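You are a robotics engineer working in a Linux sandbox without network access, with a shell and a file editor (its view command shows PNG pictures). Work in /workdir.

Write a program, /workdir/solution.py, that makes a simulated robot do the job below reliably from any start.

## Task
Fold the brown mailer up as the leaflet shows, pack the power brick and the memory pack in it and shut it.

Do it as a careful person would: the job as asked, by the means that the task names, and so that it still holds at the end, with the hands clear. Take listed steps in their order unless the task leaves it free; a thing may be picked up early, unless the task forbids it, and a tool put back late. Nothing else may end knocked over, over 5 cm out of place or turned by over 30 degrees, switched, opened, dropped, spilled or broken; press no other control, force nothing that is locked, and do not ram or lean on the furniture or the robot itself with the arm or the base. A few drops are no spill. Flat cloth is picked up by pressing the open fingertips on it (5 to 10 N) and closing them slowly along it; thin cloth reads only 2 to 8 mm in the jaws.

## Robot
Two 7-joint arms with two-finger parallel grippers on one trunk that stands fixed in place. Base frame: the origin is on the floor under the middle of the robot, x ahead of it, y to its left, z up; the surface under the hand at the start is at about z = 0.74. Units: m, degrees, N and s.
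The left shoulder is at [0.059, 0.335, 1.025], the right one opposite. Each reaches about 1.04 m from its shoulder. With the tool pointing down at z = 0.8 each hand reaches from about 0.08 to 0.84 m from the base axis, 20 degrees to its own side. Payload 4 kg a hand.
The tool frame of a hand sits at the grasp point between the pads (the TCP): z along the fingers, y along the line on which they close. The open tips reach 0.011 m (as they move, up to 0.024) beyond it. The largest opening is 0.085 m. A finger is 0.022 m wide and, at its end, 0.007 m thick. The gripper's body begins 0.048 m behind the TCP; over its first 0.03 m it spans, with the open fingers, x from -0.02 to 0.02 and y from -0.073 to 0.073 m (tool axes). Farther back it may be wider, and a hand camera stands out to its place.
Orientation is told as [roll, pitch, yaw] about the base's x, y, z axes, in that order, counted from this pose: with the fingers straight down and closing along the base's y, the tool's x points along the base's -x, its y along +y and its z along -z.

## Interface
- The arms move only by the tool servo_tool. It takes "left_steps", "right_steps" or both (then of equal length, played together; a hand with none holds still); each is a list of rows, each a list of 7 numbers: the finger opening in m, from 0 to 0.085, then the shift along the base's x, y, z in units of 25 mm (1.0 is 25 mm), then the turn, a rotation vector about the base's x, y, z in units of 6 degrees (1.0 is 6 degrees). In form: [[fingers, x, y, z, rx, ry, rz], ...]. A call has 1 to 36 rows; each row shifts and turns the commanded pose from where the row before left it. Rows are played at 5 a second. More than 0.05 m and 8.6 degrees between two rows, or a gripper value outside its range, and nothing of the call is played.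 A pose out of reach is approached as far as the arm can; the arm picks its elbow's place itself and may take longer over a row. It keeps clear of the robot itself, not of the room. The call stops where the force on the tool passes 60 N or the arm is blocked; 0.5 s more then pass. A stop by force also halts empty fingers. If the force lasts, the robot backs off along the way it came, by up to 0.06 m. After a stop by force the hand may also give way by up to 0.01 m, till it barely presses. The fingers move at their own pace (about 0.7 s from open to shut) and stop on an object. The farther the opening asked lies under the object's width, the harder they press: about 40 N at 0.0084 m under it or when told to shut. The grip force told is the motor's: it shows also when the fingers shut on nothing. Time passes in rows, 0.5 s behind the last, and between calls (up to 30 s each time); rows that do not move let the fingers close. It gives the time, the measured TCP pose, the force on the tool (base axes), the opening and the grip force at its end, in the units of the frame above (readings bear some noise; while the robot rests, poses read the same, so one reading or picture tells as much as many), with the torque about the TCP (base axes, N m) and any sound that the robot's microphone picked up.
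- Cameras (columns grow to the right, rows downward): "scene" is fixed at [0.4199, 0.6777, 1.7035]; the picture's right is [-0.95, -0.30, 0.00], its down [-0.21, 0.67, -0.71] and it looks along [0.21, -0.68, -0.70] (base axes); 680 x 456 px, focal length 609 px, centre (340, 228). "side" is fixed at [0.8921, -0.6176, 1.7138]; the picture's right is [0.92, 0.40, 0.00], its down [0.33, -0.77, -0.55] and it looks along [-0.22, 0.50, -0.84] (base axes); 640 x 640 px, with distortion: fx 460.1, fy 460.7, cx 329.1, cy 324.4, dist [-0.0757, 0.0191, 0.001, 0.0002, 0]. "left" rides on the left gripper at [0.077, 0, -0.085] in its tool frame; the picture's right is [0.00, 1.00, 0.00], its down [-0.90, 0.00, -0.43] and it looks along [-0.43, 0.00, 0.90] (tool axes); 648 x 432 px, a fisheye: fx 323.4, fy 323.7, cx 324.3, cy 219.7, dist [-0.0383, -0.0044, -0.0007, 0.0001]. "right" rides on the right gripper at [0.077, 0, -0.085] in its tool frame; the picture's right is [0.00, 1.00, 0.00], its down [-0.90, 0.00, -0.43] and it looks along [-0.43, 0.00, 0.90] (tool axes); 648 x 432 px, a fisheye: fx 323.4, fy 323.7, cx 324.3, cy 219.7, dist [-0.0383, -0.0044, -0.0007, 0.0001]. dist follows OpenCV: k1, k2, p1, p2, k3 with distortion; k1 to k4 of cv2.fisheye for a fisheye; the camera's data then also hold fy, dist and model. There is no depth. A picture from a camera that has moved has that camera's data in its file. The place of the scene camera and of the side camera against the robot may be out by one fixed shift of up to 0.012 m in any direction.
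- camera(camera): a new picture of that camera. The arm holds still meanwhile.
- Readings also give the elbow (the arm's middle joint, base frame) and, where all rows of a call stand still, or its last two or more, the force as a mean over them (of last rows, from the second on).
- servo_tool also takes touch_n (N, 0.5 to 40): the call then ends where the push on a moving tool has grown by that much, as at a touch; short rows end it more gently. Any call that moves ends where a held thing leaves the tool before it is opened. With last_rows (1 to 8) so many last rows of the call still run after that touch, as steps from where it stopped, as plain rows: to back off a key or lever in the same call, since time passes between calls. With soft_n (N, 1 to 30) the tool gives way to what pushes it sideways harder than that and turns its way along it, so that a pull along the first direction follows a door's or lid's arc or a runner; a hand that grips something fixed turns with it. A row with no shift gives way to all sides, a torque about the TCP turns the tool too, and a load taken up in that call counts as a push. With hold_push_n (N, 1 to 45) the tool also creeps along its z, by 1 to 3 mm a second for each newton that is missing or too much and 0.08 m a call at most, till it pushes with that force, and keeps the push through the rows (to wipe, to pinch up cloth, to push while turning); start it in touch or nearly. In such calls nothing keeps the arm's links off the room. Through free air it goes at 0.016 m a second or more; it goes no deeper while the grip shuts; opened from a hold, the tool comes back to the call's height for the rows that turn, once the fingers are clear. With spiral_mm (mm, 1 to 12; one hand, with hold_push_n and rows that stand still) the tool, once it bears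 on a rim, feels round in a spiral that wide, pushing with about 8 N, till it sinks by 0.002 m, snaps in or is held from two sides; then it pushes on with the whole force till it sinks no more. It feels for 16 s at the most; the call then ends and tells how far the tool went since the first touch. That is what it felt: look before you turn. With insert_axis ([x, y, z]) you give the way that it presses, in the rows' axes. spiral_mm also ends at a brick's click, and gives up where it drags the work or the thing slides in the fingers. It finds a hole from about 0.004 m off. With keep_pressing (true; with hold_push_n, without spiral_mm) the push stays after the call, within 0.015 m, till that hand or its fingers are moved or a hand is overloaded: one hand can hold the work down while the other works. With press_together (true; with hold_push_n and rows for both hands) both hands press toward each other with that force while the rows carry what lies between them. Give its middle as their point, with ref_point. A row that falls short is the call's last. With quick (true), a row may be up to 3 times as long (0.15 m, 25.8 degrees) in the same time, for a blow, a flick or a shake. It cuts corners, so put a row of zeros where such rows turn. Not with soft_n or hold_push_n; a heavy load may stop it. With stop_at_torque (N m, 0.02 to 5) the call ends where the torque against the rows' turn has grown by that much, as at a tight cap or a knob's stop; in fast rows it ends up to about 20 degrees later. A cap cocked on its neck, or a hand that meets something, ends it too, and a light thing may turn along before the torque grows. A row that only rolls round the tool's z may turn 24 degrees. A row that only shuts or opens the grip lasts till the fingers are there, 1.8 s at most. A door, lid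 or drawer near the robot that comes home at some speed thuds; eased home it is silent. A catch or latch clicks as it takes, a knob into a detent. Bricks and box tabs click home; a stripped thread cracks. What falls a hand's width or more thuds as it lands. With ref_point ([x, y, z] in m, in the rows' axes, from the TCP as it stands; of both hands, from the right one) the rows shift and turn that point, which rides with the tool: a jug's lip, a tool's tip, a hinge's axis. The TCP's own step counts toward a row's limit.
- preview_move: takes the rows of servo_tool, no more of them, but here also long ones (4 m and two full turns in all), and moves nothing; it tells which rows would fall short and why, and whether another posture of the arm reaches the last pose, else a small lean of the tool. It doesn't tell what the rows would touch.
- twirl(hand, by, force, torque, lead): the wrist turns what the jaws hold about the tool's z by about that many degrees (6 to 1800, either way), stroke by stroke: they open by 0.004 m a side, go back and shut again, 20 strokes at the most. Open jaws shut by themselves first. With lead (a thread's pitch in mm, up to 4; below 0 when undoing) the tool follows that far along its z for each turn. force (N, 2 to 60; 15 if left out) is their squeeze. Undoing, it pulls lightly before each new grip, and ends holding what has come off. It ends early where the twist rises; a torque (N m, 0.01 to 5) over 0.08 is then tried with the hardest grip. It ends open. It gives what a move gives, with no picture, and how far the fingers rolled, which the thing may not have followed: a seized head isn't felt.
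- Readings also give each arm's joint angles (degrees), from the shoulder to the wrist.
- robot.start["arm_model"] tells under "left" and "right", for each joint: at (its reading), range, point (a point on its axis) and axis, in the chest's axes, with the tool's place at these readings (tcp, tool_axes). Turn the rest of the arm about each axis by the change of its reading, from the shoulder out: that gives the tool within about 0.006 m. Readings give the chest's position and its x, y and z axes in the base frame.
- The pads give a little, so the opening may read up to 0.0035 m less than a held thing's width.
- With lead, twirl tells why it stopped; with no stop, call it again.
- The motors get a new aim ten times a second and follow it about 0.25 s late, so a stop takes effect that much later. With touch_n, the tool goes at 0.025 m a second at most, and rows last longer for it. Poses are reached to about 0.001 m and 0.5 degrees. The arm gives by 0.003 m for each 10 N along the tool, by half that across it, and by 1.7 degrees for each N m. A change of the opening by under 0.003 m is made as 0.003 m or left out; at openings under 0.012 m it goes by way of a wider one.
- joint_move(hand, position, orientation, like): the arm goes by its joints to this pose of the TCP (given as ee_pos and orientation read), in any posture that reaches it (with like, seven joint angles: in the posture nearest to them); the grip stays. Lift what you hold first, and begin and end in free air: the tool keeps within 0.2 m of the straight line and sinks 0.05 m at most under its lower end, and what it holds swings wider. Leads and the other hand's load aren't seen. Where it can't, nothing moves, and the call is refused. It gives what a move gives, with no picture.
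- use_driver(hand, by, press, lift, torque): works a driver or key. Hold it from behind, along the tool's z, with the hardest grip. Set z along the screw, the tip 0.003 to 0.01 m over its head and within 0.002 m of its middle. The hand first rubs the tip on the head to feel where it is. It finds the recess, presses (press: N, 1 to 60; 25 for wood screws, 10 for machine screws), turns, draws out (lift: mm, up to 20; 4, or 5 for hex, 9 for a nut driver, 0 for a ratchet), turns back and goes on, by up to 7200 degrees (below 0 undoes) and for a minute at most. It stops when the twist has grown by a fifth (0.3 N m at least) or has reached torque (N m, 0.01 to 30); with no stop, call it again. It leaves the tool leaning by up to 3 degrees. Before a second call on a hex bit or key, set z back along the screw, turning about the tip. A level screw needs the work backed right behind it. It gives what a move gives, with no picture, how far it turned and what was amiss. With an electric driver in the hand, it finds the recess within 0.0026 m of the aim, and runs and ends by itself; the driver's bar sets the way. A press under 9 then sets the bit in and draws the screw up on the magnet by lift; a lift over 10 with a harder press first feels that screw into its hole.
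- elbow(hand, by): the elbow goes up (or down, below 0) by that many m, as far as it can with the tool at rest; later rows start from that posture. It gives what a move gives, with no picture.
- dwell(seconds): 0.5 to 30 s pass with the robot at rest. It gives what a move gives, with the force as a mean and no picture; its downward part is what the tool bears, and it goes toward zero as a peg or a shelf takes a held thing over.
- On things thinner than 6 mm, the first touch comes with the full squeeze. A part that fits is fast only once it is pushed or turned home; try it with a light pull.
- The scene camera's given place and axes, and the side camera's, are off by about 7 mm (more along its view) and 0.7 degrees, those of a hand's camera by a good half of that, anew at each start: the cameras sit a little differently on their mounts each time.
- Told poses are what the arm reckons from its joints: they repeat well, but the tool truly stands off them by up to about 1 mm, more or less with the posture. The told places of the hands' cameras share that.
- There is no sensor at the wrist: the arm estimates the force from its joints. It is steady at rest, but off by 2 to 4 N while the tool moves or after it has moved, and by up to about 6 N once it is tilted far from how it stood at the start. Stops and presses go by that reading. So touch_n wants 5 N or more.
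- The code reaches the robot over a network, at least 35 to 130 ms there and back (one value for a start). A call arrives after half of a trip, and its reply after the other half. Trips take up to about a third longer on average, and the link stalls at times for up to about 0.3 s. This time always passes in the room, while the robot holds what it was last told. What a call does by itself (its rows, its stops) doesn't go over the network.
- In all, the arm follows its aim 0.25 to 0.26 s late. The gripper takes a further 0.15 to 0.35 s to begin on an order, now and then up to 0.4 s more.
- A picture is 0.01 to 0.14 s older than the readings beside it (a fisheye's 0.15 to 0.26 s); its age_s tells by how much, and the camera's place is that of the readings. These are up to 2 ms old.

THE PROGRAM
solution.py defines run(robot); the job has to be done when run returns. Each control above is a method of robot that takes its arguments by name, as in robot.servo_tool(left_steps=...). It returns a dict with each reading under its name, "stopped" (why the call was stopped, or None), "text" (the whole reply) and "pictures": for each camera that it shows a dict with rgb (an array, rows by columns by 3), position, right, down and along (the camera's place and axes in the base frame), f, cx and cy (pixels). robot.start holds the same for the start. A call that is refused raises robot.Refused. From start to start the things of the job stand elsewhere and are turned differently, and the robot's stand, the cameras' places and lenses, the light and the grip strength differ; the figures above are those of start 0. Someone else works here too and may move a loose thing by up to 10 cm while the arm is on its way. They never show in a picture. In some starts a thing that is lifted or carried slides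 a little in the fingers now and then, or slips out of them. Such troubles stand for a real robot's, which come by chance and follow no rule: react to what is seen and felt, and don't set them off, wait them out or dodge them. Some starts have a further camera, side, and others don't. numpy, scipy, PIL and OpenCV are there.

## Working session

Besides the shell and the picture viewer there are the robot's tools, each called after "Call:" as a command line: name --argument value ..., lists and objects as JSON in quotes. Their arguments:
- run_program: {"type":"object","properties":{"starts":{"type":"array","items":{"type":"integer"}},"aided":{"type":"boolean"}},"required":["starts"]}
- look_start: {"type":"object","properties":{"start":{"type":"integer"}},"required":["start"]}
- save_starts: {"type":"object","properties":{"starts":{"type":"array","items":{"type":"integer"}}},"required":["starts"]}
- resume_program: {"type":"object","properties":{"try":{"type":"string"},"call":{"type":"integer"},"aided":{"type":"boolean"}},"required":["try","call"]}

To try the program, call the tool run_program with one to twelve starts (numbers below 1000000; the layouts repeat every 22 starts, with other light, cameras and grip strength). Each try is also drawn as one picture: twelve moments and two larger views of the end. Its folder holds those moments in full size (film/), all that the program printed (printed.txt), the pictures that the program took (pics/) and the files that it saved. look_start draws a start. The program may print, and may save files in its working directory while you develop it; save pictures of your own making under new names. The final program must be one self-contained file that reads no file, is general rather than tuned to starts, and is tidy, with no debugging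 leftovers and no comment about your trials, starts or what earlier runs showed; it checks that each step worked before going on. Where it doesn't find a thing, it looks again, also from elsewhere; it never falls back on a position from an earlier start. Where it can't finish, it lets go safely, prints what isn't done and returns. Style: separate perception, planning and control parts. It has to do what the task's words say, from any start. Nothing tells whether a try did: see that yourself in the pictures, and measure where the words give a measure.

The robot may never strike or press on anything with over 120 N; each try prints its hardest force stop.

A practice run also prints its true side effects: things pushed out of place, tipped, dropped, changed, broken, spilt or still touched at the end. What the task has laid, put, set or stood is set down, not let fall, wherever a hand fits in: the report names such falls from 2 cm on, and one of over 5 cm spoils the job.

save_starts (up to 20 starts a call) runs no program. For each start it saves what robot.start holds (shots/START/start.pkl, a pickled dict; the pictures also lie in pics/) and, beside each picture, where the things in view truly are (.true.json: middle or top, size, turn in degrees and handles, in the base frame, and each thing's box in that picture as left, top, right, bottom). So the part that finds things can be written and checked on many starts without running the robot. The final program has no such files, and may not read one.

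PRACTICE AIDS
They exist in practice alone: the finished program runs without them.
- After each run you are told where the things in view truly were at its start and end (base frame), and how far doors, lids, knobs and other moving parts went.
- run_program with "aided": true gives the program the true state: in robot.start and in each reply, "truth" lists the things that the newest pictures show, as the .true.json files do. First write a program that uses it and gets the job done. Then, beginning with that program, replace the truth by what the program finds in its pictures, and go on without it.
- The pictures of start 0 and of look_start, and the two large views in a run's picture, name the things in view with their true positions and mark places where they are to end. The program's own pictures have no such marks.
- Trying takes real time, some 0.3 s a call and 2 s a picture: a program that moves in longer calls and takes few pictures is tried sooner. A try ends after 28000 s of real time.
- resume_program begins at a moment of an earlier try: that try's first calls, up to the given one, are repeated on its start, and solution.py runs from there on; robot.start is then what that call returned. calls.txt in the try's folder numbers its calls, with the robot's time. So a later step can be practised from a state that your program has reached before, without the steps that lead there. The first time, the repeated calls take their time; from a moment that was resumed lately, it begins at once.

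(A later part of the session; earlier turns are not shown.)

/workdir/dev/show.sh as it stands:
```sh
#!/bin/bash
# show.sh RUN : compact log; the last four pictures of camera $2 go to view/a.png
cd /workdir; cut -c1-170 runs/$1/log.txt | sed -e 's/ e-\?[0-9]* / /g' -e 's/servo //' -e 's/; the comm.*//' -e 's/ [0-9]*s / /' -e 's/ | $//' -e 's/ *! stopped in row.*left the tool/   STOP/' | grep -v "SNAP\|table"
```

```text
truly, at the end (base frame, m): brown mailer middle [0.556, 0.059, 0.741], turned -90.0 degrees; power brick middle [0.561, 0.074, 0.755], turned 180.0 degrees; brown mailer inside top [0.56, 0.059, 0.743], turned -90.0 degrees; memory pack middle [0.568, 0.005, 0.752], turned 6.0 degrees; brown mailer right wall top middle [0.557, -0.041, 0.809], turned to 90.6 degrees (shut 90.0, open 0.0); brown mailer left wall top middle [0.555, 0.159, 0.809], turned to 92.8 degrees (shut 90.0, open 0.0); brown mailer right front ear middle [0.522, -0.041, 0.775], turned to 89.5 degrees (shut 90.0, open 0.0); brown mailer left front ear middle [0.521, 0.159, 0.775], turned to 89.5 degrees (shut 90.0, open 0.0); brown mailer right outer wall middle [0.557, -0.045, 0.776], turned to 89.6 degrees (shut 90.0, open 0.0); brown mailer right lid wing middle [0.557, -0.032, 0.782], turned to 91.3 degrees (shut 90.0, open 0.0); brown mailer left outer wall middle [0.555, 0.162, 0.776], turned to 89.6 degrees (shut 90.0, open 0.0); brown mailer left lid wing middle [0.556, 0.15, 0.782], turned to 91.5 degrees (shut 90.0, open 0.0); brown mailer right inner wall middle [0.557, -0.037, 0.776], turned to 88.8 degrees (shut 90.0, open 0.0); brown mailer left inner wall middle [0.555, 0.155, 0.776], turned to 86.6 degrees (shut 90.0, open 0.0); brown mailer right back ear middle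 [0.59, -0.041, 0.774], turned to 89.6 degrees (shut 90.0, open 0.0); brown mailer left back ear middle [0.588, 0.159, 0.774], turned to 89.6 degrees (shut 90.0, open 0.0)
truly, parts that move: brown mailer right inner wall turns from 90 (shut) to 0 (open) degrees: 0 at the start, 0 to 110.2 on the way, 88.8 at the end; brown mailer right wall top turns from 90 (shut) to 0 (open) degrees: 0 at the start, 0 to 97.9 on the way, 90.6 at the end; brown mailer right outer wall turns from 90 (shut) to 0 (open) degrees: 0 at the start, 0 to 93.2 on the way, 89.6 at the end; brown mailer right back ear turns from 90 (shut) to 0 (open) degrees: 0 at the start, -1.1 to 148.4 on the way, 89.6 at the end; brown mailer right front ear turns from 90 (shut) to 0 (open) degrees: -0 at the start, -1.6 to 147 on the way, 89.5 at the end; brown mailer right lid wing turns from 90 (shut) to 0 (open) degrees: 0 at the start, -0.3 to 156.7 on the way, 91.3 at the end; brown mailer back wall turns from 90 (shut) to 0 (open) degrees: -0 at the start, -0 to 137 on the way, 91.1 at the end; brown mailer front wall turns from 90 (shut) to 0 (open) degrees: 0 at the start, 0 to 135.1 on the way, 89.2 at the end

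start 31: the program ran to its end; ended at 1078 s after 430 calls; force stops 0; side effects: none; picture: runs/078_start31/film.png
truly, at the start (base frame, m): brown mailer middle [0.446, -0.004, 0.741], turned -76.0 degrees; power brick middle [0.637, 0.251, 0.752], turned -157.0 degrees; brown mailer inside top [0.45, -0.003, 0.743], turned -76.0 degrees; memory pack middle [0.629, -0.267, 0.749], turned 5.0 degrees; brown mailer right inner wall middle [0.498, -0.209, 0.741], turned to 0.0 degrees (shut 90.0, open 0.0); brown mailer right wall top middle [0.489, -0.174, 0.741], turned to 0.0 degrees (shut 90.0, open 0.0); brown mailer right outer wall middle [0.48, -0.137, 0.741], turned to 0.0 degrees (shut 90.0, open 0.0); brown mailer left back ear middle [0.507, 0.143, 0.741], turned to 0.0 degrees (shut 90.0, open 0.0); brown mailer right back ear middle [0.569, -0.105, 0.741], turned to 0.0 degrees (shut 90.0, open 0.0); brown mailer left lid wing middle [0.602, 0.156, 0.741], turned to 0.0 degrees (shut 90.0, open 0.0); brown mailer right front ear middle [0.386, -0.151, 0.741], turned to -0.0 degrees (shut 90.0, open 0.0); brown mailer left outer wall middle [0.413, 0.129, 0.741], turned to 0.0 degrees (shut 90.0, open 0.0); brown mailer left wall top middle [0.404, 0.166, 0.741], turned to 0.0 degrees (shut 90.0, open 0.0); brown mailer left inner wall middle [0.395, 0.201, 0.741], turned to 0.0 degrees (shut 90.0, open 0.0); brown mailer back wall middle [0.539, 0.019, 0.741], turned to -0.0 degrees (shut 90.0, open 0.0); brown mailer lid middle [0.63, 0.042, 0.741], turned to -0.0 degrees (shut 90.0, open 0.0)
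truly, at the end (base frame, m): brown mailer middle [0.552, 0.038, 0.741], turned -90.0 degrees; power brick middle [0.559, 0.054, 0.755], turned 0.0 degrees; brown mailer inside top [0.556, 0.038, 0.743], turned -90.0 degrees; memory pack middle [0.564, -0.016, 0.752], turned -175.0 degrees; brown mailer right wall top middle [0.552, -0.062, 0.809], turned to 92.8 degrees (shut 90.0, open 0.0); brown mailer left wall top middle [0.552, 0.138, 0.809], turned to 92.8 degrees (shut 90.0, open 0.0); brown mailer right front ear middle [0.518, -0.062, 0.775], turned to 89.5 degrees (shut 90.0, open 0.0); brown mailer left front ear middle [0.517, 0.138, 0.775], turned to 89.5 degrees (shut 90.0, open 0.0); brown mailer right outer wall middle [0.552, -0.065, 0.776], turned to 89.6 degrees (shut 90.0, open 0.0); brown mailer right lid wing middle [0.553, -0.053, 0.782], turned to 91.8 degrees (shut 90.0, open 0.0); brown mailer left outer wall middle [0.552, 0.142, 0.776], turned to 89.6 degrees (shut 90.0, open 0.0); brown mailer left lid wing middle [0.553, 0.129, 0.782], turned to 92.7 degrees (shut 90.0, open 0.0); brown mailer right inner wall middle [0.552, -0.058, 0.776], turned to 86.5 degrees (shut 90.0, open 0.0); brown mailer left inner wall middle [0.552, 0.135, 0.776], turned to 86.6 degrees (shut 90.0, open 0.0); brown mailer right back ear middle [0.585, -0.062, 0.774], turned to 89.6 degrees (shut 90.0, open 0.0); brown mailer left back ear middle [0.585, 0.138, 0.774], turned to 89.6 degrees (shut 90.0, open 0.0)
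truly, parts that move: brown mailer right inner wall turns from 90 (shut) to 0 (open) degrees: 0 at the start, 0 to 108.6 on the way, 86.5 at the end; brown mailer right wall top turns from 90 (shut) to 0 (open) degrees: 0 at the start, 0 to 98.7 on the way, 92.8 at the end; brown mailer right outer wall turns from 90 (shut) to 0 (open) degrees: 0 at the start, 0 to 93.2 on the way, 89.6 at the end; brown mailer left back ear turns from 90 (shut) to 0 (open) degrees: 0 at the start, -3.6 to 153.2 on the way, 89.6 at the end; brown mailer right back ear turns from 90 (shut) to 0 (open) degrees: 0 at the start, -1.1 to 146.4 on the way, 89.6 at the end; brown mailer left lid wing turns from 90 (shut) to 0 (open) degrees: 0 at the start, -1.2 to 158.4 on the way, 92.7 at the end; brown mailer right front ear turns from 90 (shut) to 0 (open) degrees: -0 at the start, -2.8 to 148.2 on the way, 89.5 at the end; brown mailer left outer wall turns from 90 (shut) to 0 (open) degrees: 0 at the start, -0.1 to 90.4 on the way, 89.6 at the end
Trying again: the left hand does not hold what it should

start 32: the program ran to its end; ended at 1161 s after 460 calls; force stops 0; side effects: none; picture: runs/078_start32/film.png
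truly, at the start (base frame, m): brown mailer middle [0.574, -0.013, 0.741], turned 121.0 degrees; power brick middle [0.668, 0.404, 0.752], turned -75.0 degrees; brown mailer inside top [0.571, -0.015, 0.743], turned 121.0 degrees; memory pack middle [0.831, -0.333, 0.749], turned 69.0 degrees; brown mailer left lid wing middle [0.472, -0.212, 0.741], turned to 0.0 degrees (shut 90.0, open 0.0); brown mailer left back ear middle [0.559, -0.171, 0.741], turned to 0.0 degrees (shut 90.0, open 0.0); brown mailer right inner wall middle [0.465, 0.168, 0.741], turned to 0.0 degrees (shut 90.0, open 0.0); brown mailer right wall top middle [0.484, 0.137, 0.741], turned to 0.0 degrees (shut 90.0, open 0.0); brown mailer lid middle [0.412, -0.111, 0.741], turned to -0.0 degrees (shut 90.0, open 0.0); brown mailer right outer wall middle [0.503, 0.105, 0.741], turned to 0.0 degrees (shut 90.0, open 0.0); brown mailer right front ear middle [0.589, 0.145, 0.741], turned to -0.0 degrees (shut 90.0, open 0.0); brown mailer back wall middle [0.492, -0.063, 0.741], turned to -0.0 degrees (shut 90.0, open 0.0); brown mailer tuck flap middle [0.335, -0.158, 0.741], turned to -0.0 degrees (shut 90.0, open 0.0); brown mailer left outer wall middle [0.645, -0.131, 0.741], turned to -0.0 degrees (shut 90.0, open 0.0); brown mailer left wall top middle [0.664, -0.163, 0.741], turned to 0.0 degrees (shut 90.0, open 0.0); brown mailer left inner wall middle [0.683, -0.194, 0.741], turned to 0.0 degrees (shut 90.0, open 0.0)
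truly, at the end (base frame, m): brown mailer middle [0.551, 0.037, 0.741], turned -90.0 degrees; power brick middle [0.546, 0.054, 0.755], turned -1.0 degrees; brown mailer inside top [0.555, 0.037, 0.743], turned -90.0 degrees; memory pack middle [0.562, -0.017, 0.752], turned -175.0 degrees; brown mailer right wall top middle [0.551, -0.063, 0.81], turned to 89.7 degrees (shut 90.0, open 0.0); brown mailer left wall top middle [0.55, 0.137, 0.809], turned to 92.7 degrees (shut 90.0, open 0.0); brown mailer right front ear middle [0.516, -0.063, 0.775], turned to 89.5 degrees (shut 90.0, open 0.0); brown mailer left front ear middle [0.516, 0.137, 0.775], turned to 89.5 degrees (shut 90.0, open 0.0); brown mailer right outer wall middle [0.551, -0.066, 0.776], turned to 89.6 degrees (shut 90.0, open 0.0); brown mailer left outer wall middle [0.55, 0.141, 0.776], turned to 89.6 degrees (shut 90.0, open 0.0); brown mailer right lid wing middle [0.551, -0.054, 0.782], turned to 92.2 degrees (shut 90.0, open 0.0); brown mailer left lid wing middle [0.551, 0.128, 0.782], turned to 92.7 degrees (shut 90.0, open 0.0); brown mailer right inner wall middle [0.551, -0.059, 0.776], turned to 89.7 degrees (shut 90.0, open 0.0); brown mailer left inner wall middle [0.55, 0.133, 0.776], turned to 86.7 degrees (shut 90.0, open 0.0); brown mailer right back ear middle [0.584, -0.063, 0.774], turned to 89.6 degrees (shut 90.0, open 0.0); brown mailer left back ear middle [0.584, 0.137, 0.774], turned to 89.6 degrees (shut 90.0, open 0.0)
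truly, parts that move: brown mailer left lid wing turns from 90 (shut) to 0 (open) degrees: 0 at the start, -1.1 to 159 on the way, 92.7 at the end; brown mailer left back ear turns from 90 (shut) to 0 (open) degrees: 0 at the start, -3.7 to 151.2 on the way, 89.6 at the end; brown mailer right inner wall turns from 90 (shut) to 0 (open) degrees: 0 at the start, 0 to 108 on the way, 89.7 at the end; brown mailer right wall top turns from 90 (shut) to 0 (open) degrees: 0 at the start, 0 to 99.2 on the way, 89.7 at the end; brown mailer lid turns from 90 (shut) to 0 (open) degrees: -0 at the start, -2.6 to 90.9 on the way, 90.9 at the end; brown mailer right outer wall turns from 90 (shut) to 0 (open) degrees: 0 at the start, 0 to 93.3 on the way, 89.6 at the end; brown mailer right front ear turns from 90 (shut) to 0 (open) degrees: -0 at the start, -1.8 to 148.8 on the way, 89.5 at the end; brown mailer back wall turns from 90 (shut) to 0 (open) degrees: -0 at the start, -0 to 137.1 on the way, 91.1 at the end

start 33: the program ran to its end; ended at 1146 s after 456 calls; force stops 0; side effects: none; picture: runs/078_start33/film.png
truly, at the start (base frame, m): brown mailer middle [0.599, 0.021, 0.741], turned -81.0 degrees; power brick middle [0.644, 0.355, 0.752], turned -165.0 degrees; brown mailer inside top [0.603, 0.022, 0.743], turned -81.0 degrees; memory pack middle [0.923, -0.275, 0.749], turned -131.0 degrees; brown mailer right front ear middle [0.526, -0.12, 0.741], turned to -0.0 degrees (shut 90.0, open 0.0); brown mailer right inner wall middle [0.633, -0.188, 0.741], turned to 0.0 degrees (shut 90.0, open 0.0); brown mailer right wall top middle [0.627, -0.152, 0.741], turned to 0.0 degrees (shut 90.0, open 0.0); brown mailer right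 outer wall middle [0.621, -0.115, 0.741], turned to 0.0 degrees (shut 90.0, open 0.0); brown mailer front wall middle [0.505, 0.005, 0.741], turned to 0.0 degrees (shut 90.0, open 0.0); brown mailer right back ear middle [0.712, -0.09, 0.741], turned to 0.0 degrees (shut 90.0, open 0.0); brown mailer back wall middle [0.693, 0.036, 0.741], turned to -0.0 degrees (shut 90.0, open 0.0)
truly, at the end (base frame, m): brown mailer middle [0.568, 0.033, 0.741], turned -94.0 degrees; power brick middle [0.575, 0.051, 0.755], turned 175.0 degrees; brown mailer inside top [0.571, 0.033, 0.743], turned -94.0 degrees; memory pack middle [0.569, -0.021, 0.752], turned 175.0 degrees; brown mailer right wall top middle [0.56, -0.067, 0.809], turned to 92.5 degrees (shut 90.0, open 0.0); brown mailer left wall top middle [0.575, 0.133, 0.809], turned to 92.8 degrees (shut 90.0, open 0.0); brown mailer right front ear middle [0.526, -0.064, 0.775], turned to 89.5 degrees (shut 90.0, open 0.0); brown mailer left front ear middle [0.541, 0.136, 0.775], turned to 89.5 degrees (shut 90.0, open 0.0); brown mailer right outer wall middle [0.56, -0.07, 0.776], turned to 89.6 degrees (shut 90.0, open 0.0); brown mailer right lid wing middle [0.562, -0.058, 0.782], turned to 92.0 degrees (shut 90.0, open 0.0); brown mailer right inner wall middle [0.561, -0.063, 0.776], turned to 86.8 degrees (shut 90.0, open 0.0); brown mailer left outer wall middle [0.575, 0.137, 0.776], turned to 89.6 degrees (shut 90.0, open 0.0); brown mailer left lid wing middle [0.575, 0.125, 0.782], turned to 90.2 degrees (shut 90.0, open 0.0); brown mailer left inner wall middle [0.574, 0.13, 0.776], turned to 86.5 degrees (shut 90.0, open 0.0); brown mailer left back ear middle [0.608, 0.131, 0.774], turned to 89.6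 degrees (shut 90.0, open 0.0); brown mailer lid middle [0.568, 0.033, 0.807], turned to 91.1 degrees (shut 90.0, open 0.0)
truly, parts that move: brown mailer right front ear turns from 90 (shut) to 0 (open) degrees: -0 at the start, -1 to 142.3 on the way, 89.5 at the end; brown mailer right inner wall turns from 90 (shut) to 0 (open) degrees: 0 at the start, 0 to 109.5 on the way, 86.8 at the end; brown mailer right wall top turns from 90 (shut) to 0 (open) degrees: 0 at the start, 0 to 99.3 on the way, 92.5 at the end; brown mailer right outer wall turns from 90 (shut) to 0 (open) degrees: 0 at the start, 0 to 93.9 on the way, 89.6 at the end; brown mailer front wall turns from 90 (shut) to 0 (open) degrees: 0 at the start, 0 to 134.7 on the way, 89.2 at the end; brown mailer right back ear turns from 90 (shut) to 0 (open) degrees: 0 at the start, -1.1 to 155.8 on the way, 89.6 at the end; brown mailer back wall turns from 90 (shut) to 0 (open) degrees: -0 at the start, -0 to 137.1 on the way, 91.1 at the end; brown mailer left inner wall turns from 90 (shut) to 0 (open) degrees: 0 at the start, -0.2 to 99.4 on the way, 86.5 at the end
```

```bash
cd /workdir; cat dev/summary.py | head -40; python dev/summary.py 078 | cut -c1-220; for k in $(seq 22 33); do grep -h "##### END\|##### FAILED" runs/078_start$k/log.txt | cut -c1-200; done
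```

```text
import sys,glob,re,collections
for run in sorted(glob.glob(f'/workdir/runs/{sys.argv[1]}*'),key=lambda r:int(r.split('start')[-1])):
    L=open(run+'/log.txt').read().split('\n'); tag=''; out=[]; plans=[]
    for l in L:
        if l.startswith('== '):
            tag=l.split()[1].replace('plan_','')+('' if "'hand'" not in l else l.split("'hand': '")[1][0].upper()); plans.append(tag)
        l=re.sub(r'; the commanded pose.*|\(the readings.*','',l)
        if l.startswith(('>>>','   REF')) or (l.startswith('   !') and 'held thing' not in l and 'click' not in l) or 'Error' in l or 'Trouble:' in l: out.append(f'{tag}: {l.strip()[:110]}')
        m=re.search(r'ERR \[(\S+) (\S+) (\S+)\](.*)',l)
        if l.startswith('  look') and ('NONE' in l or m and (max(abs(float(m[1])),abs(float(m[2])))>3.5 or abs(float(m[3]))>1.3 or float(re.search(r' q(\S+)',l)[1])<0.75 or any(abs(int(v))>5 for k,v in re.findall(r'(\w+?)([+-]\d+)',m[4]) if k in('front','back','LO','RO','LW','RW') or tag[:4]=='ears' or k in('flap','lid') and tag!='lid'))): out.append(f"{tag}: {l[l.index(' q') if m else 0:][:120]}")
        if l.startswith('  item') and m and max(abs(float(m[1])),abs(float(m[2])))>8: out.append(f'{tag}: {l.strip()[:110]}')
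        if l.startswith('  slid') and (abs(float(l.split()[1])-float(l.split()[3]))>4 or abs(float(l.split()[3]))>6): out.append(f'{tag}: {l.strip()}')
        if ' elbow ' in l: out.append(f'{tag}: elbow')
    c=collections.Counter(plans); once=('stroke','parking','carry','packing')
    print(run.split('/')[-1],[l for l in L if l.startswith('#####')][-1][6:150],{k:v for k,v in c.items() if v>1 or k in('nudge','drawing_near','dragging')},'clicks',sum(l.count('click') for l in L),[l for l in L if l.startswith('  table')][:1])
    for t,n in collections.Counter(out).items(): print('    ',t,f'x{n}' if n>1 else '')
078_start22 END real 1529s (567.1,30.7,-88.7) front=90 back=89 lid=96 flap=90 LFE=84 LBE=86 LW=93 LO=90 LT=100 LI=86 RFE=87 RBE=87 RW=93 RO=89 RT=86 RI=92 {'carry': 2, 'packing': 2, 'nudge': 1} clicks 4 ['  table [465.1,
078_start23 END real 1604s (556.7,39.4,-90.4) front=90 back=89 lid=97 flap=90 LFE=89 LBE=84 LW=94 LO=98 LT=87 LI=85 RFE=87 RBE=85 RW=95 RO=89 RT=85 RI=92 {'carry': 2, 'packing': 3, 'nudge': 1} clicks 4 ['  table [368.1, 
     packing: >>> Trying again: the left hand does not hold what it should 
     lid:  q0.99 ERR [+0.0 +1.7 -0.4] back-3 lid+6 LBE-5 LO+8 LT-5 LI-3 RFE-3 RBE-4 RT-6 RI+3 
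078_start24 END real 1500s (550.6,59.5,-90.7) front=90 back=88 lid=98 flap=90 LFE=85 LBE=85 LW=92 LO=89 LT=97 LI=88 RFE=87 RBE=87 RW=88 RO=89 RT=85 RI=92 {'carry': 2, 'packing': 2, 'nudge': 1} clicks 4 ['  table [414.1, 
078_start25 END real 1551s (554.6,33.6,-89.2) front=89 back=89 lid=97 flap=90 LFE=90 LBE=84 LW=93 LO=89 LT=91 LI=95 RFE=87 RBE=87 RW=93 RO=89 RT=86 RI=94 {'carry': 2, 'packing': 2, 'nudge': 1} clicks 4 ['  table [366.8, 
078_start26 END real 1565s (550.5,35.2,-90.3) front=90 back=89 lid=96 flap=90 LFE=89 LBE=90 LW=94 LO=89 LT=96 LI=89 RFE=87 RBE=88 RW=94 RO=89 RT=88 RI=86 {'parking': 2, 'carry': 3, 'packing': 2, 'nudge': 1} clicks 4 ['  
     parking: >>> Trying again: the left hand does not hold what it should 
078_start27 END real 1585s (553.8,32.2,-87.8) front=89 back=89 lid=97 flap=90 LFE=85 LBE=85 LW=92 LO=90 LT=97 LI=89 RFE=87 RBE=86 RW=90 RO=89 RT=84 RI=94 {'parking': 2, 'carry': 2, 'packing': 2, 'nudge': 1} clicks 4 ['  
     parking: >>> Trying again: the left hand does not hold what it should 
078_start28 END real 1546s (551.0,59.9,-89.4) front=90 back=90 lid=98 flap=90 LFE=84 LBE=85 LW=91 LO=90 LT=98 LI=88 RFE=85 RBE=88 RW=93 RO=89 RT=88 RI=85 {'parking': 2, 'carry': 2, 'packing': 2, 'nudge': 1} clicks 4 ['  
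078_start29 END real 1550s (561.1,38.0,-88.6) front=90 back=89 lid=100 flap=90 LFE=85 LBE=85 LW=92 LO=92 LT=95 LI=91 RFE=87 RBE=84 RW=92 RO=87 RT=89 RI=91 {'carry': 2, 'packing': 2, 'nudge': 1} clicks 4 ['  table [462.0,
078_start30 END real 1643s (554.8,58.9,-89.9) front=89 back=90 lid=98 flap=90 LFE=84 LBE=84 LW=91 LO=89 LT=95 LI=89 RFE=87 RBE=87 RW=89 RO=89 RT=89 RI=90 {'parking': 2, 'drawing_near': 1, 'carry': 2, 'packing': 2, 'nudge
078_start31 END real 1549s (552.7,39.3,-90.0) front=89 back=89 lid=98 flap=90 LFE=88 LBE=86 LW=93 LO=90 LT=93 LI=78 RFE=87 RBE=87 RW=93 RO=89 RT=90 RI=89 {'parking': 3, 'carry': 2, 'packing': 2, 'nudge': 1} clicks 4 ['  
     parking: >>> Trying again: the left hand does not hold what it should 
078_start32 END real 1666s (550.4,38.3,-89.7) front=89 back=88 lid=99 flap=90 LFE=85 LBE=85 LW=94 LO=93 LT=92 LI=93 RFE=87 RBE=85 RW=93 RO=88 RT=87 RI=93 {'stroke': 4, 'carry': 3, 'drawing_near': 1, 'packing': 2, 'nudge'
078_start33 END real 1709s (567.3,35.8,-94.1) front=90 back=90 lid=99 flap=90 LFE=92 LBE=84 LW=90 LO=94 LT=103 LI=82 RFE=84 RBE=88 RW=89 RO=88 RT=89 RI=89 {'carry': 2, 'outer_wallL': 2, 'drawing_near': 1, 'packing': 2, '
##### END real 1529s (567.1,30.7,-88.7) front=90 back=89 lid=96 flap=90 LFE=84 LBE=86 LW=93 LO=90 LT=100 LI=86 RFE=87 RBE=87 RW=93 RO=89 RT=86 RI=92
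##### END real 1604s (556.7,39.4,-90.4) front=90 back=89 lid=97 flap=90 LFE=89 LBE=84 LW=94 LO=98 LT=87 LI=85 RFE=87 RBE=85 RW=95 RO=89 RT=85 RI=92
##### END real 1500s (550.6,59.5,-90.7) front=90 back=88 lid=98 flap=90 LFE=85 LBE=85 LW=92 LO=89 LT=97 LI=88 RFE=87 RBE=87 RW=88 RO=89 RT=85 RI=92
##### END real 1551s (554.6,33.6,-89.2) front=89 back=89 lid=97 flap=90 LFE=90 LBE=84 LW=93 LO=89 LT=91 LI=95 RFE=87 RBE=87 RW=93 RO=89 RT=86 RI=94
##### END real 1565s (550.5,35.2,-90.3) front=90 back=89 lid=96 flap=90 LFE=89 LBE=90 LW=94 LO=89 LT=96 LI=89 RFE=87 RBE=88 RW=94 RO=89 RT=88 RI=86
##### END real 1585s (553.8,32.2,-87.8) front=89 back=89 lid=97 flap=90 LFE=85 LBE=85 LW=92 LO=90 LT=97 LI=89 RFE=87 RBE=86 RW=90 RO=89 RT=84 RI=94
##### END real 1546s (551.0,59.9,-89.4) front=90 back=90 lid=98 flap=90 LFE=84 LBE=85 LW=91 LO=90 LT=98 LI=88 RFE=85 RBE=88 RW=93 RO=89 RT=88 RI=85
##### END real 1550s (561.1,38.0,-88.6) front=90 back=89 lid=100 flap=90 LFE=85 LBE=85 LW=92 LO=92 LT=95 LI=91 RFE=87 RBE=84 RW=92 RO=87 RT=89 RI=91
##### END real 1643s (554.8,58.9,-89.9) front=89 back=90 lid=98 flap=90 LFE=84 LBE=84 LW=91 LO=89 LT=95 LI=89 RFE=87 RBE=87 RW=89 RO=89 RT=89 RI=90
##### END real 1549s (552.7,39.3,-90.0) front=89 back=89 lid=98 flap=90 LFE=88 LBE=86 LW=93 LO=90 LT=93 LI=78 RFE=87 RBE=87 RW=93 RO=89 RT=90 RI=89
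##### END real 1666s (550.4,38.3,-89.7) front=89 back=88 lid=99 flap=90 LFE=85 LBE=85 LW=94 LO=93 LT=92 LI=93 RFE=87 RBE=85 RW=93 RO=88 RT=87 RI=93
##### END real 1709s (567.3,35.8,-94.1) front=90 back=90 lid=99 flap=90 LFE=92 LBE=84 LW=90 LO=94 LT=103 LI=82 RFE=84 RBE=88 RW=89 RO=88 RT=89 RI=89
```

```bash
cd /workdir; for k in $(seq 22 33); do grep -h "  look" runs/078_start$k/log.txt | tail -1 | cut -c1-130; done; for k in 23 26 27 31; do echo "## $k"; dev/show.sh 078_start$k | grep -B12 -A14 ">>> Trying" | cut -c1-150; done
```

```text
  look (567.0,31.0,-89.0) front=89 back=91 lid=91 flap=88 LFE=90 LBE=90 LW=93 LO=90 LT=93 LI=87 RFE=90 RBE=90 RW=92 RO=90 RT=93 RI
  look (556.7,37.7,-90.0) front=89 back=91 lid=91 flap=88 LFE=90 LBE=90 LW=92 LO=90 LT=92 LI=88 RFE=90 RBE=90 RW=93 RO=90 RT=90 RI
  look (551.3,59.0,-91.0) front=89 back=91 lid=91 flap=88 LFE=90 LBE=90 LW=93 LO=90 LT=93 LI=86 RFE=90 RBE=90 RW=92 RO=90 RT=92 RI
  look (553.7,34.3,-90.0) front=89 back=91 lid=91 flap=88 LFE=90 LBE=90 LW=92 LO=90 LT=93 LI=87 RFE=90 RBE=90 RW=92 RO=90 RT=93 RI
  look (550.3,35.0,-90.0) front=89 back=91 lid=91 flap=89 LFE=90 LBE=90 LW=92 LO=90 LT=93 LI=86 RFE=90 RBE=90 RW=94 RO=90 RT=92 RI
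  look (553.0,33.0,-88.0) front=89 back=91 lid=91 flap=88 LFE=90 LBE=90 LW=92 LO=90 LT=93 LI=87 RFE=90 RBE=90 RW=91 RO=90 RT=92 RI
  look (551.3,59.7,-89.0) front=89 back=91 lid=91 flap=88 LFE=90 LBE=90 LW=92 LO=90 LT=92 LI=87 RFE=90 RBE=90 RW=92 RO=90 RT=92 RI
  look (562.0,36.0,-89.0) front=89 back=91 lid=91 flap=88 LFE=90 LBE=90 LW=92 LO=90 LT=93 LI=86 RFE=90 RBE=90 RW=92 RO=90 RT=92 RI
  look (556.0,59.0,-90.0) front=89 back=91 lid=91 flap=89 LFE=90 LBE=90 LW=92 LO=90 LT=93 LI=87 RFE=90 RBE=90 RW=91 RO=90 RT=91 RI
  look (552.0,38.0,-90.0) front=89 back=91 lid=91 flap=88 LFE=90 LBE=90 LW=93 LO=90 LT=93 LI=87 RFE=90 RBE=90 RW=92 RO=90 RT=93 RI
  look (550.7,37.0,-90.0) front=89 back=91 lid=91 flap=89 LFE=90 LBE=90 LW=93 LO=90 LT=93 LI=87 RFE=90 RBE=90 RW=92 RO=90 RT=90 RI
  look (567.7,33.0,-94.0) front=89 back=91 lid=91 flap=88 LFE=90 LBE=90 LW=90 LO=90 LT=93 LI=86 RFE=90 RBE=90 RW=92 RO=90 RT=92 RI
## 23
  look (557.0,38.0,-90.0) front=90 back=89 LFE=90 LBE=90 LO=90 LT=92 LI=87 RFE=90 RBE=90 RO=90 RT=91 RI=89 q0.99 ERR [+0.9 +0.6 -0.4] LBE-5 LT-4 LI-4 
  item memory pack [0.565, -0.017, 0.752] -177.0  ERR [-1.0 +1.0 -3.0] [0.65 0.55] 
  item power brick [0.738, 0.364, 0.752] 47.0  ERR [+1.0 -3.5 +2.0] [0.81 0.5 ] 
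== plan_packing {'x': -16, 'heading': 180, 'lean': 18} {'left': (None, 89), 'right': (None, 94)}
[320] L30(-321,180,127) f[0,1,-2] g80
  item power brick [0.738, 0.364, 0.752] 47.0  ERR [+1.0 +1.5 +0.0] [0.78 0.5 ] 
[322] L5(-325,181,16) f[-2,2,0] g80
[323] L5(-327,183,8) f[-2,1,0] g42
[324] L2(-328,182,48) f[-2,0,-3] g42
[325] L1(-328,183,48) f[-2,0,-3] g42
[326] L12(-270,22,50) f[-1,0,-1] g33 | (557.3,37.9,-89.9)
   STOP
>>> Trying again: the left hand does not hold what it should
[327] L4(-270,22,50) f[-1,1,0] g33
[328] L5(-267,-6,136) f[-1,2,-1] g33 | (557.0,38.0,-90.0)
[329] L35(-231,-48,270) f[-1,0,-2] g0
[330] R4(229,-47,270) f[1,-2,-1] g0
  look (557.0,38.0,-90.0) front=90 back=89 LFE=90 LBE=90 LO=90 LT=92 LI=87 RFE=90 RBE=90 RO=90 RT=91 RI=89 q0.97 ERR [+0.7 +1.5 -0.6] LBE-5 LT-5 LI-4 
  item power brick [0.633, 0.303, 0.752] 36.0  ERR [+2.5 -4.0 -2.0] [0.76 0.48] 
  item power brick [0.633, 0.303, 0.752] 36.0  ERR [+2.5 -4.0 -2.0] [0.76 0.48] 
== plan_packing {'x': -16, 'heading': 0, 'lean': 18} {'left': (None, 24), 'right': (None, 94)}
[333] L15(-263,81,127) f[1,1,0] g80 | (557.2,37.9,-90.0)
  item power brick [0.633, 0.303, 0.752] 36.0  ERR [+0.5 -2.5 +0.0] [0.78 0.52] 
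[335] L5(-265,79,17) f[-1,2,-1] g80
[336] L5(-262,77,8) f[-1,-1,0] g42
[337] L2(-263,77,48) f[1,0,-3] g42
[338] L1(-263,77,48) f[0,1,-3] g42
## 26
[40] L4(52,-107,269) f[0,2,0] g0
[41] R29(45,353,269) f[1,-2,0] g0
  look (569.0,201.8,178.9)  q0.99 ERR [+0.7 -0.6 -0.2] 
  item memory pack [0.697, -0.327, 0.749] 136.0  ERR [-1.5 +2.5 -1.0] [0.82 0.42] 
== plan_parking {'place': (726, 474, -123), 'heading': 0, 'lean': 0, 'flip': 0} {'left': (None, 100), 'right': (None, 91)}
[44] L14(-107,-250,124) f[1,0,1] g80 | (569.0,201.9,178.9)
  item power brick [0.679, 0.453, 0.752] 41.0  ERR [+1.5 -1.0 +2.0] [0.76 0.47] 
[46] L5(-107,-252,14) f[1,1,0] g80 | (569.0,201.8,178.9)
[47] L5(-107,-252,5) f[0,1,0] g42
[48] L2(-107,-253,44) f[1,1,-2] g42
[49] L32(-149,-273,43) f[1,1,-1] g32 | (568.9,201.7,179.1)
   STOP
>>> Trying again: the left hand does not hold what it should
[50] L4(-149,-273,43) f[1,1,-1] g32
[51] L5(-149,-272,134) f[0,1,-1] g33
[52] L24(52,-108,271) f[1,1,1] g0 | (569.0,201.8,178.9)
[53] R4(43,353,270) f[0,-3,1] g0
  look (569.0,201.8,178.9)  q0.97 ERR [+0.7 -0.3 -0.2] 
  item power brick [0.725, 0.471, 0.752] -83.0  ERR [+0.5 -4.0 +1.0] [0.81 0.74] 
== plan_stroke {} {'left': (None, 39), 'right': ([-18, 24, -65, 98, 43, 60, -61], 51)}
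[56] joint R0(43,353,270) f[1,-1,0] g0
[57] L14(-178,-77,10) f[0,0,0] g0 R14(178,78,8) f[1,-1,0] g0
[58] L4(-171,-70,1) f[-1,0,0] g0 R4(169,71,-0) f[1,1,4] g0 | (569.0,201.9,178.9)
[59] L36(-168,-70,-1) f[-2,0,3] g0 R36(169,82,-0) f[-1,-2,2] g0 | (419.0,74.8,-106.8)
[60] L9(-169,-72,-0) f[-1,1,4] g0 R9(169,81,-1) f[-1,-2,3] g0 | (400.8,40.4,-91.6)
[61] L7(-173,-76,131) f[1,-2,0] g0 R7(173,86,130) f[-2,0,-1] g0 | (401.0,40.4,-91.6)
[62] L20(-231,39,269) f[1,-1,0] g0 | (400.9,40.3,-91.5)
## 27
[40] L4(-303,-123,270) f[1,2,-1] g0
[41] R27(122,56,271) f[0,1,1] g0 | (536.0,-106.2,-112.7)
  look (536.0,-106.2,-112.7)  q0.90 ERR [+1.2 -0.9 +0.3] 
  item memory pack [0.684, -0.434, 0.749] 125.0  ERR [+1.5 +3.0 -3.0] [0.83 0.42] 
== plan_parking {'place': (775, 356, -133), 'heading': 0, 'lean': 18, 'flip': 0} {'left': (None, 59), 'right': (None, 95)}
[44] L19(-453,-58,127) f[1,-2,0] g81 | (536.0,-106.2,-112.8)
  item power brick [0.656, 0.335, 0.752] -118.0  ERR [+1.0 -1.5 +0.0] [0.79 0.52] 
[46] L5(-456,-58,17) f[1,-1,1] g81 | (536.1,-106.3,-112.7)
[47] L5(-453,-59,8) f[1,-1,1] g42
[48] L2(-453,-59,48) f[2,-1,-2] g42
[49] L36(-518,40,47) f[1,1,0] g33 | (536.0,-106.2,-112.8)
   STOP
>>> Trying again: the left hand does not hold what it should
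[50] L4(-518,40,47) f[1,1,0] g33
[51] L5(-493,30,133) f[1,1,-2] g33
[52] L27(-302,-124,271) f[1,1,0] g0 | (536.0,-106.2,-112.7)
[53] R4(122,55,270) f[1,0,1] g0
  look (536.0,-106.2,-112.7)  q0.90 ERR [+1.1 -0.5 +0.3] 
  item power brick [0.772, 0.352, 0.752] 51.0  ERR [-1.5 -3.0 +3.0] [0.8  0.52] 
== plan_stroke {} {'left': (None, 71), 'right': (None, 71)}
[56] L11(-172,-81,8) f[0,-1,1] g0 R11(173,84,8) f[0,0,1] g0 | (536.0,-106.2,-112.8)
[57] L4(-167,-75,-1) f[-2,-2,2] g0 R4(166,77,-1) f[1,1,0] g0
[58] L25(-164,-89,-1) f[3,1,4] g0 R25(163,74,-0) f[5,2,4] g0 | (510.8,39.6,-92.2)
[59] L7(-169,-94,130) f[1,0,0] g0 R7(168,78,130) f[1,1,-1] g0 | (510.8,40.0,-92.1)
[60] L7(-231,20,270) f[2,1,-2] g0 | (510.6,40.1,-92.0)
[61] R7(229,36,270) f[2,-1,0] g0 | (511.0,40.0,-92.0)
  look (511.0,40.0,-92.0)  q0.95 ERR [+0.8 -1.1 +0.0] 
## 31
[40] L4(-216,87,270) f[-1,1,-1] g0
[41] R28(230,-25,271) f[2,-4,1] g0 | (446.1,-4.0,-76.0)
  look (446.1,-4.0,-76.0)  q0.95 ERR [+0.7 -0.8 -0.1] 
  item memory pack [0.716, -0.36, 0.749] 133.0  ERR [-0.5 +0.5 -2.0] [0.82 0.42] 
== plan_parking {'place': (746, 300, -138), 'heading': 0, 'lean': 0, 'flip': 0} {'left': (None, 81), 'right': (None, 98)}
[44] L11(-197,246,123) f[-2,0,1] g80
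  item power brick [0.637, 0.251, 0.752] -157.0  ERR [+2.0 -0.5 -1.0] [0.75 0.49] 
[46] L5(-200,248,13) f[0,-2,-1] g80
[47] L5(-201,248,4) f[-2,0,0] g42
[48] L2(-200,249,46) f[1,0,0] g42
[49] L31(-200,249,43) f[-1,0,-1] g32
   STOP
>>> Trying again: the left hand does not hold what it should
[50] L4(-201,250,43) f[-2,-1,-1] g33
[51] L5(-200,249,134) f[1,-1,-2] g33
[52] L9(-214,86,270) f[0,-1,-1] g0
[53] R4(232,-25,269) f[-1,-1,0] g0
  look (446.1,-4.0,-76.0)  q0.94 ERR [+0.7 -0.6 -0.0] 
  item power brick [0.632, 0.263, 0.752] -138.0  ERR [+2.0 -4.0 -1.0] [0.8  0.46] 
== plan_parking {'place': (726, 400, -129), 'heading': 0, 'lean': 0, 'flip': 0} {'left': (None, 81), 'right': (None, 98)}
[56] L14(-210,246,124) f[-1,0,0] g81
  item power brick [0.632, 0.263, 0.752] -138.0  ERR [+2.0 -0.5 +1.0] [0.8  0.51] 
[58] L5(-213,247,15) f[0,0,1] g81
[59] L5(-213,248,5) f[0,0,-1] g42
[60] L2(-213,247,44) f[0,0,-3] g42
[61] L33(-324,371,45) f[0,3,-3] g42 | (446.3,-3.9,-76.0)
[62] L2(-325,369,14) f[0,-1,-1] g42 | (446.2,-4.0,-76.0)
```

```bash
cd /workdir; cat parts/3_items.py
```

```text
# ======================================================================================
# Planning: the things to be packed
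# ======================================================================================

class FreeRoom:
    """Distances on the table top from a set of outlines."""

    CELL, CORNER, SHAPE = 5.0, np.array([0.0, -900.0]), (260, 360)

    def __init__(self, outlines):
        free = np.ones(self.SHAPE, np.uint8)
        for outline in outlines:
            cv2.fillPoly(free, [np.rint(self.cells(outline)[:, ::-1]).astype(np.int32)], 0)
        self.distances = self.CELL * ndimage.distance_transform_edt(free)

    def cells(self, points):
        return (np.asarray(points)[:, :2] - self.CORNER) / self.CELL

    def at(self, points):
        return ndimage.map_coordinates(self.distances, self.cells(points).T, order=1, mode="nearest")

    def around(self, item):
        corners = item.corners()
        return self.at(np.linspace(corners, np.roll(corners, 1, 0), 8).reshape(-1, 3)).min()


def room_for_hand(poses, mailer, items):
    """The least gap that a hand on these poses keeps to the mailer and the items."""
    obstacles = [item._replace(length=part * item.length, width=item.width * side)
                 .corners(item.height)
                 for item in items for part in np.linspace(0, 1, 12) for side in np.linspace(0, 1, 6)]
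    for mask, turn, shift in zip(PANEL_MASKS, *placements(mailer)):
        obstacles.append(BLANK_GRID.points[::3, ::3, :2][mask[::3, ::3]] @ turn[:, :2].T + shift)
    spheres = np.vstack([hand_spheres(pose) for pose in poses])
    return np.min(cKDTree(np.vstack(obstacles)).query(spheres[:, :3])[0] - spheres[:, 3])


def folding_ground(slide_frames, table):
    """Outlines of all that the mailer and the low hands will pass over."""
    edge, sideways, work = overhang_frame(table), sideways_frame(table), work_frame(table)
    parts = np.linspace(0, 1, 9)
    places = [Mailer(frame, {}) for frame in slide_frames]
    places += [Mailer(edge.toward(sideways, part), {"front": 70}) for part in parts]
    places += [Mailer(sideways.toward(work, part), {"front": 70, "back": 60}) for part in parts]
    return [outline for mailer in places for outline in mailer.outlines().values()] + [
        sideways.point([(-15, 280, 0), (95, 280, 0), (95, 500, 0), (-15, 500, 0)]),
        work.point([(-450, -55, 0), (450, -55, 0), (450, 55, 0), (300, 110, 0), (-300, 110, 0),
                    (-450, 55, 0)])]


def packing_ground(table):
    return [packing_frame(table).point([(-250, -150, 0), (250, -150, 0), (250, 260, 0), (-250, 260, 0)])]


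def in_box(item, mailer):
    return (np.abs(mailer.frame.local(item.frame.origin)[:2]) < (95, 55)).all()


def stowed(item, mailer):
    """Whether the item lies in the box and leaves room for the lid's wings and flap."""
    corners = mailer.frame.local(item.corners())[:, :2]
    return ((corners > (-95, -53)) & (corners < (95, 68))).all()


def hand_for(item):
    return "left" if item.frame.y > 40 else "right"


def azimuth(hand, frame):
    return bearing(frame.origin - SHOULDER[hand])


def parking_place(item, room, table):
    """The nearest free place, with the item turned so that it is easily taken for packing."""
    hand = hand_for(item)
    spots = np.mgrid[table.front + 70:table.back - 60:10,
                     table.right + 150:table.left - 75:10].reshape(2, -1).T
    reach = np.linalg.norm(spots - SHOULDER[hand][:2], axis=1)
    cost = (np.linalg.norm(spots - item.frame.origin[:2], axis=1)
            + 40 * np.maximum(0, 80 - room.at(spots))
            + 3 * np.maximum(0, np.abs(reach - 520) - 140))
    spot = Frame(*spots[np.argmin(cost)], 0)
    place = Frame(spot.x, spot.y, azimuth(hand, spot) + 135 * SIDE[hand])
    if room.around(item.at(place)) < 10:
        raise Trouble(f"there is no room to lay the {item.name} aside")
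    return place


def item_grip(item, heading, lean, support=0.0):
    """Jaws shut across the item; the wrist leans along it, to the camera's side if positive."""
    height = support + 4.6 + 11 * sin(abs(lean))
    pose = item.frame.tip((0, 0, height), item.frame.attitude(heading, lean), item.width)
    return pose.opened(item.width - 9)


def pick_up(item, hand, grip, lift, opening=80):
    wide = grip.opened(opening)
    return [travel(hand, wide.raised(230), wide.raised(110), settle=2,
                   about=azimuth(hand, item.frame)), Look(hand),
            move(hand, wide, stride=25), move(hand, grip, settle=4),
            Gripped(hand, item.width - 5, item.width + 5), move(hand, grip.raised(lift), stride=25)]


def set_down(item, hand, grip, play):
    loose = grip.opened(item.width + play)
    return [move(hand, grip.raised(10), stride=20), move(hand, grip, stride=5, settle=1),
            move(hand, loose, settle=4), move(hand, loose.backed(130), stride=25)]


def plan_parking(item, place, heading, lean, flip):
    hand = hand_for(item)
    grip = item_grip(item.at(place), flip, lean)
    return [*pick_up(item, hand, item_grip(item, heading, lean), 40),
            travel(hand, grip.raised(40), about=azimuth(hand, place)),
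            *set_down(item, hand, grip, 25)]


def plan_drawing_near(item, lean):
    """A fingertip behind an item that lies too far away to be gripped pulls it closer."""
    hand = hand_for(item)
    frame = Frame(item.frame.x, item.frame.y, azimuth(hand, item.frame))
    behind = frame.local(item.corners())[:, 0].max() + 8 + item.height * sin(lean) / cos(lean)
    attitude = frame.attitude(90 * SIDE[hand], lean, 180)

    def at(x, z):
        return frame.tip((x, 0, z), attitude)

    return [travel(hand, at(behind - 120, 200), at(behind - 60, 110), settle=2), Look(hand),
            move(hand, at(behind, 50), at(behind, 9), stride=20),
            move(hand, at(behind - 150, 9), stride=10),
            move(hand, at(behind - 140, 9), at(behind - 140, 130))]


def plan_packing(item, mailer, x, heading, lean):
    """Lay the item in the box `x` from its middle, coming in sideways under the lid's wings."""
    hand, frame = hand_for(item), mailer.frame
    place = Frame(*frame.point((x, 8 + item.slid, 0))[:2], frame.yaw)
    grip = item_grip(item.at(place), 270, lean, CARD)

    def over(sideways, forward, z):
        return grip.shifted(frame.vector([sideways, -forward, z]))

    if in_box(item, mailer):
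        return [*pick_up(item, hand, item_grip(item, heading, lean, CARD), 72, item.width + 14),
                travel(hand, over(0, 8, 72)), *set_down(item, hand, grip, 7)]
    taken, aside = item_grip(item, heading, lean), SIDE[hand] * frame.local(item.frame.origin)[0]
    beside = taken.shifted(frame.vector([SIDE[hand] * max(0, 260 - aside), 0, 0]))
    lift = 40 if aside > 170 else 110
    return [*pick_up(item, hand, taken, lift), move(hand, beside.raised(lift)),
            travel(hand, over(260 * SIDE[hand] - x, 16, lift), settle=2), Look(hand, held=True),
            move(hand, over(190 * SIDE[hand] - x, 16, 92), over(0, 16, 92), over(0, 8, 72)),
            *set_down(item, hand, grip, 7)]


def plan_nudge(item, mailer, x):
    """A finger shifts an item in the box toward the right wall, to `x`."""
    frame, hand = mailer.frame, "right"
    start = frame.local(item.corners())[:, 0].min() - 16

    def at(x, y, z):
        return frame.tip((x, y, z), frame.attitude(270, 12))

    end = x - item.width / 2 - 7
    return [travel(hand, at(230, -40, 150), at(start, -30, 130), at(start, 4, 80)),
            move(hand, at(start, 4, 10), stride=25), move(hand, at(end, 4, 10), stride=10),
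            move(hand, at(end - 5, 4, 10), at(end - 5, -30, 130))]
```

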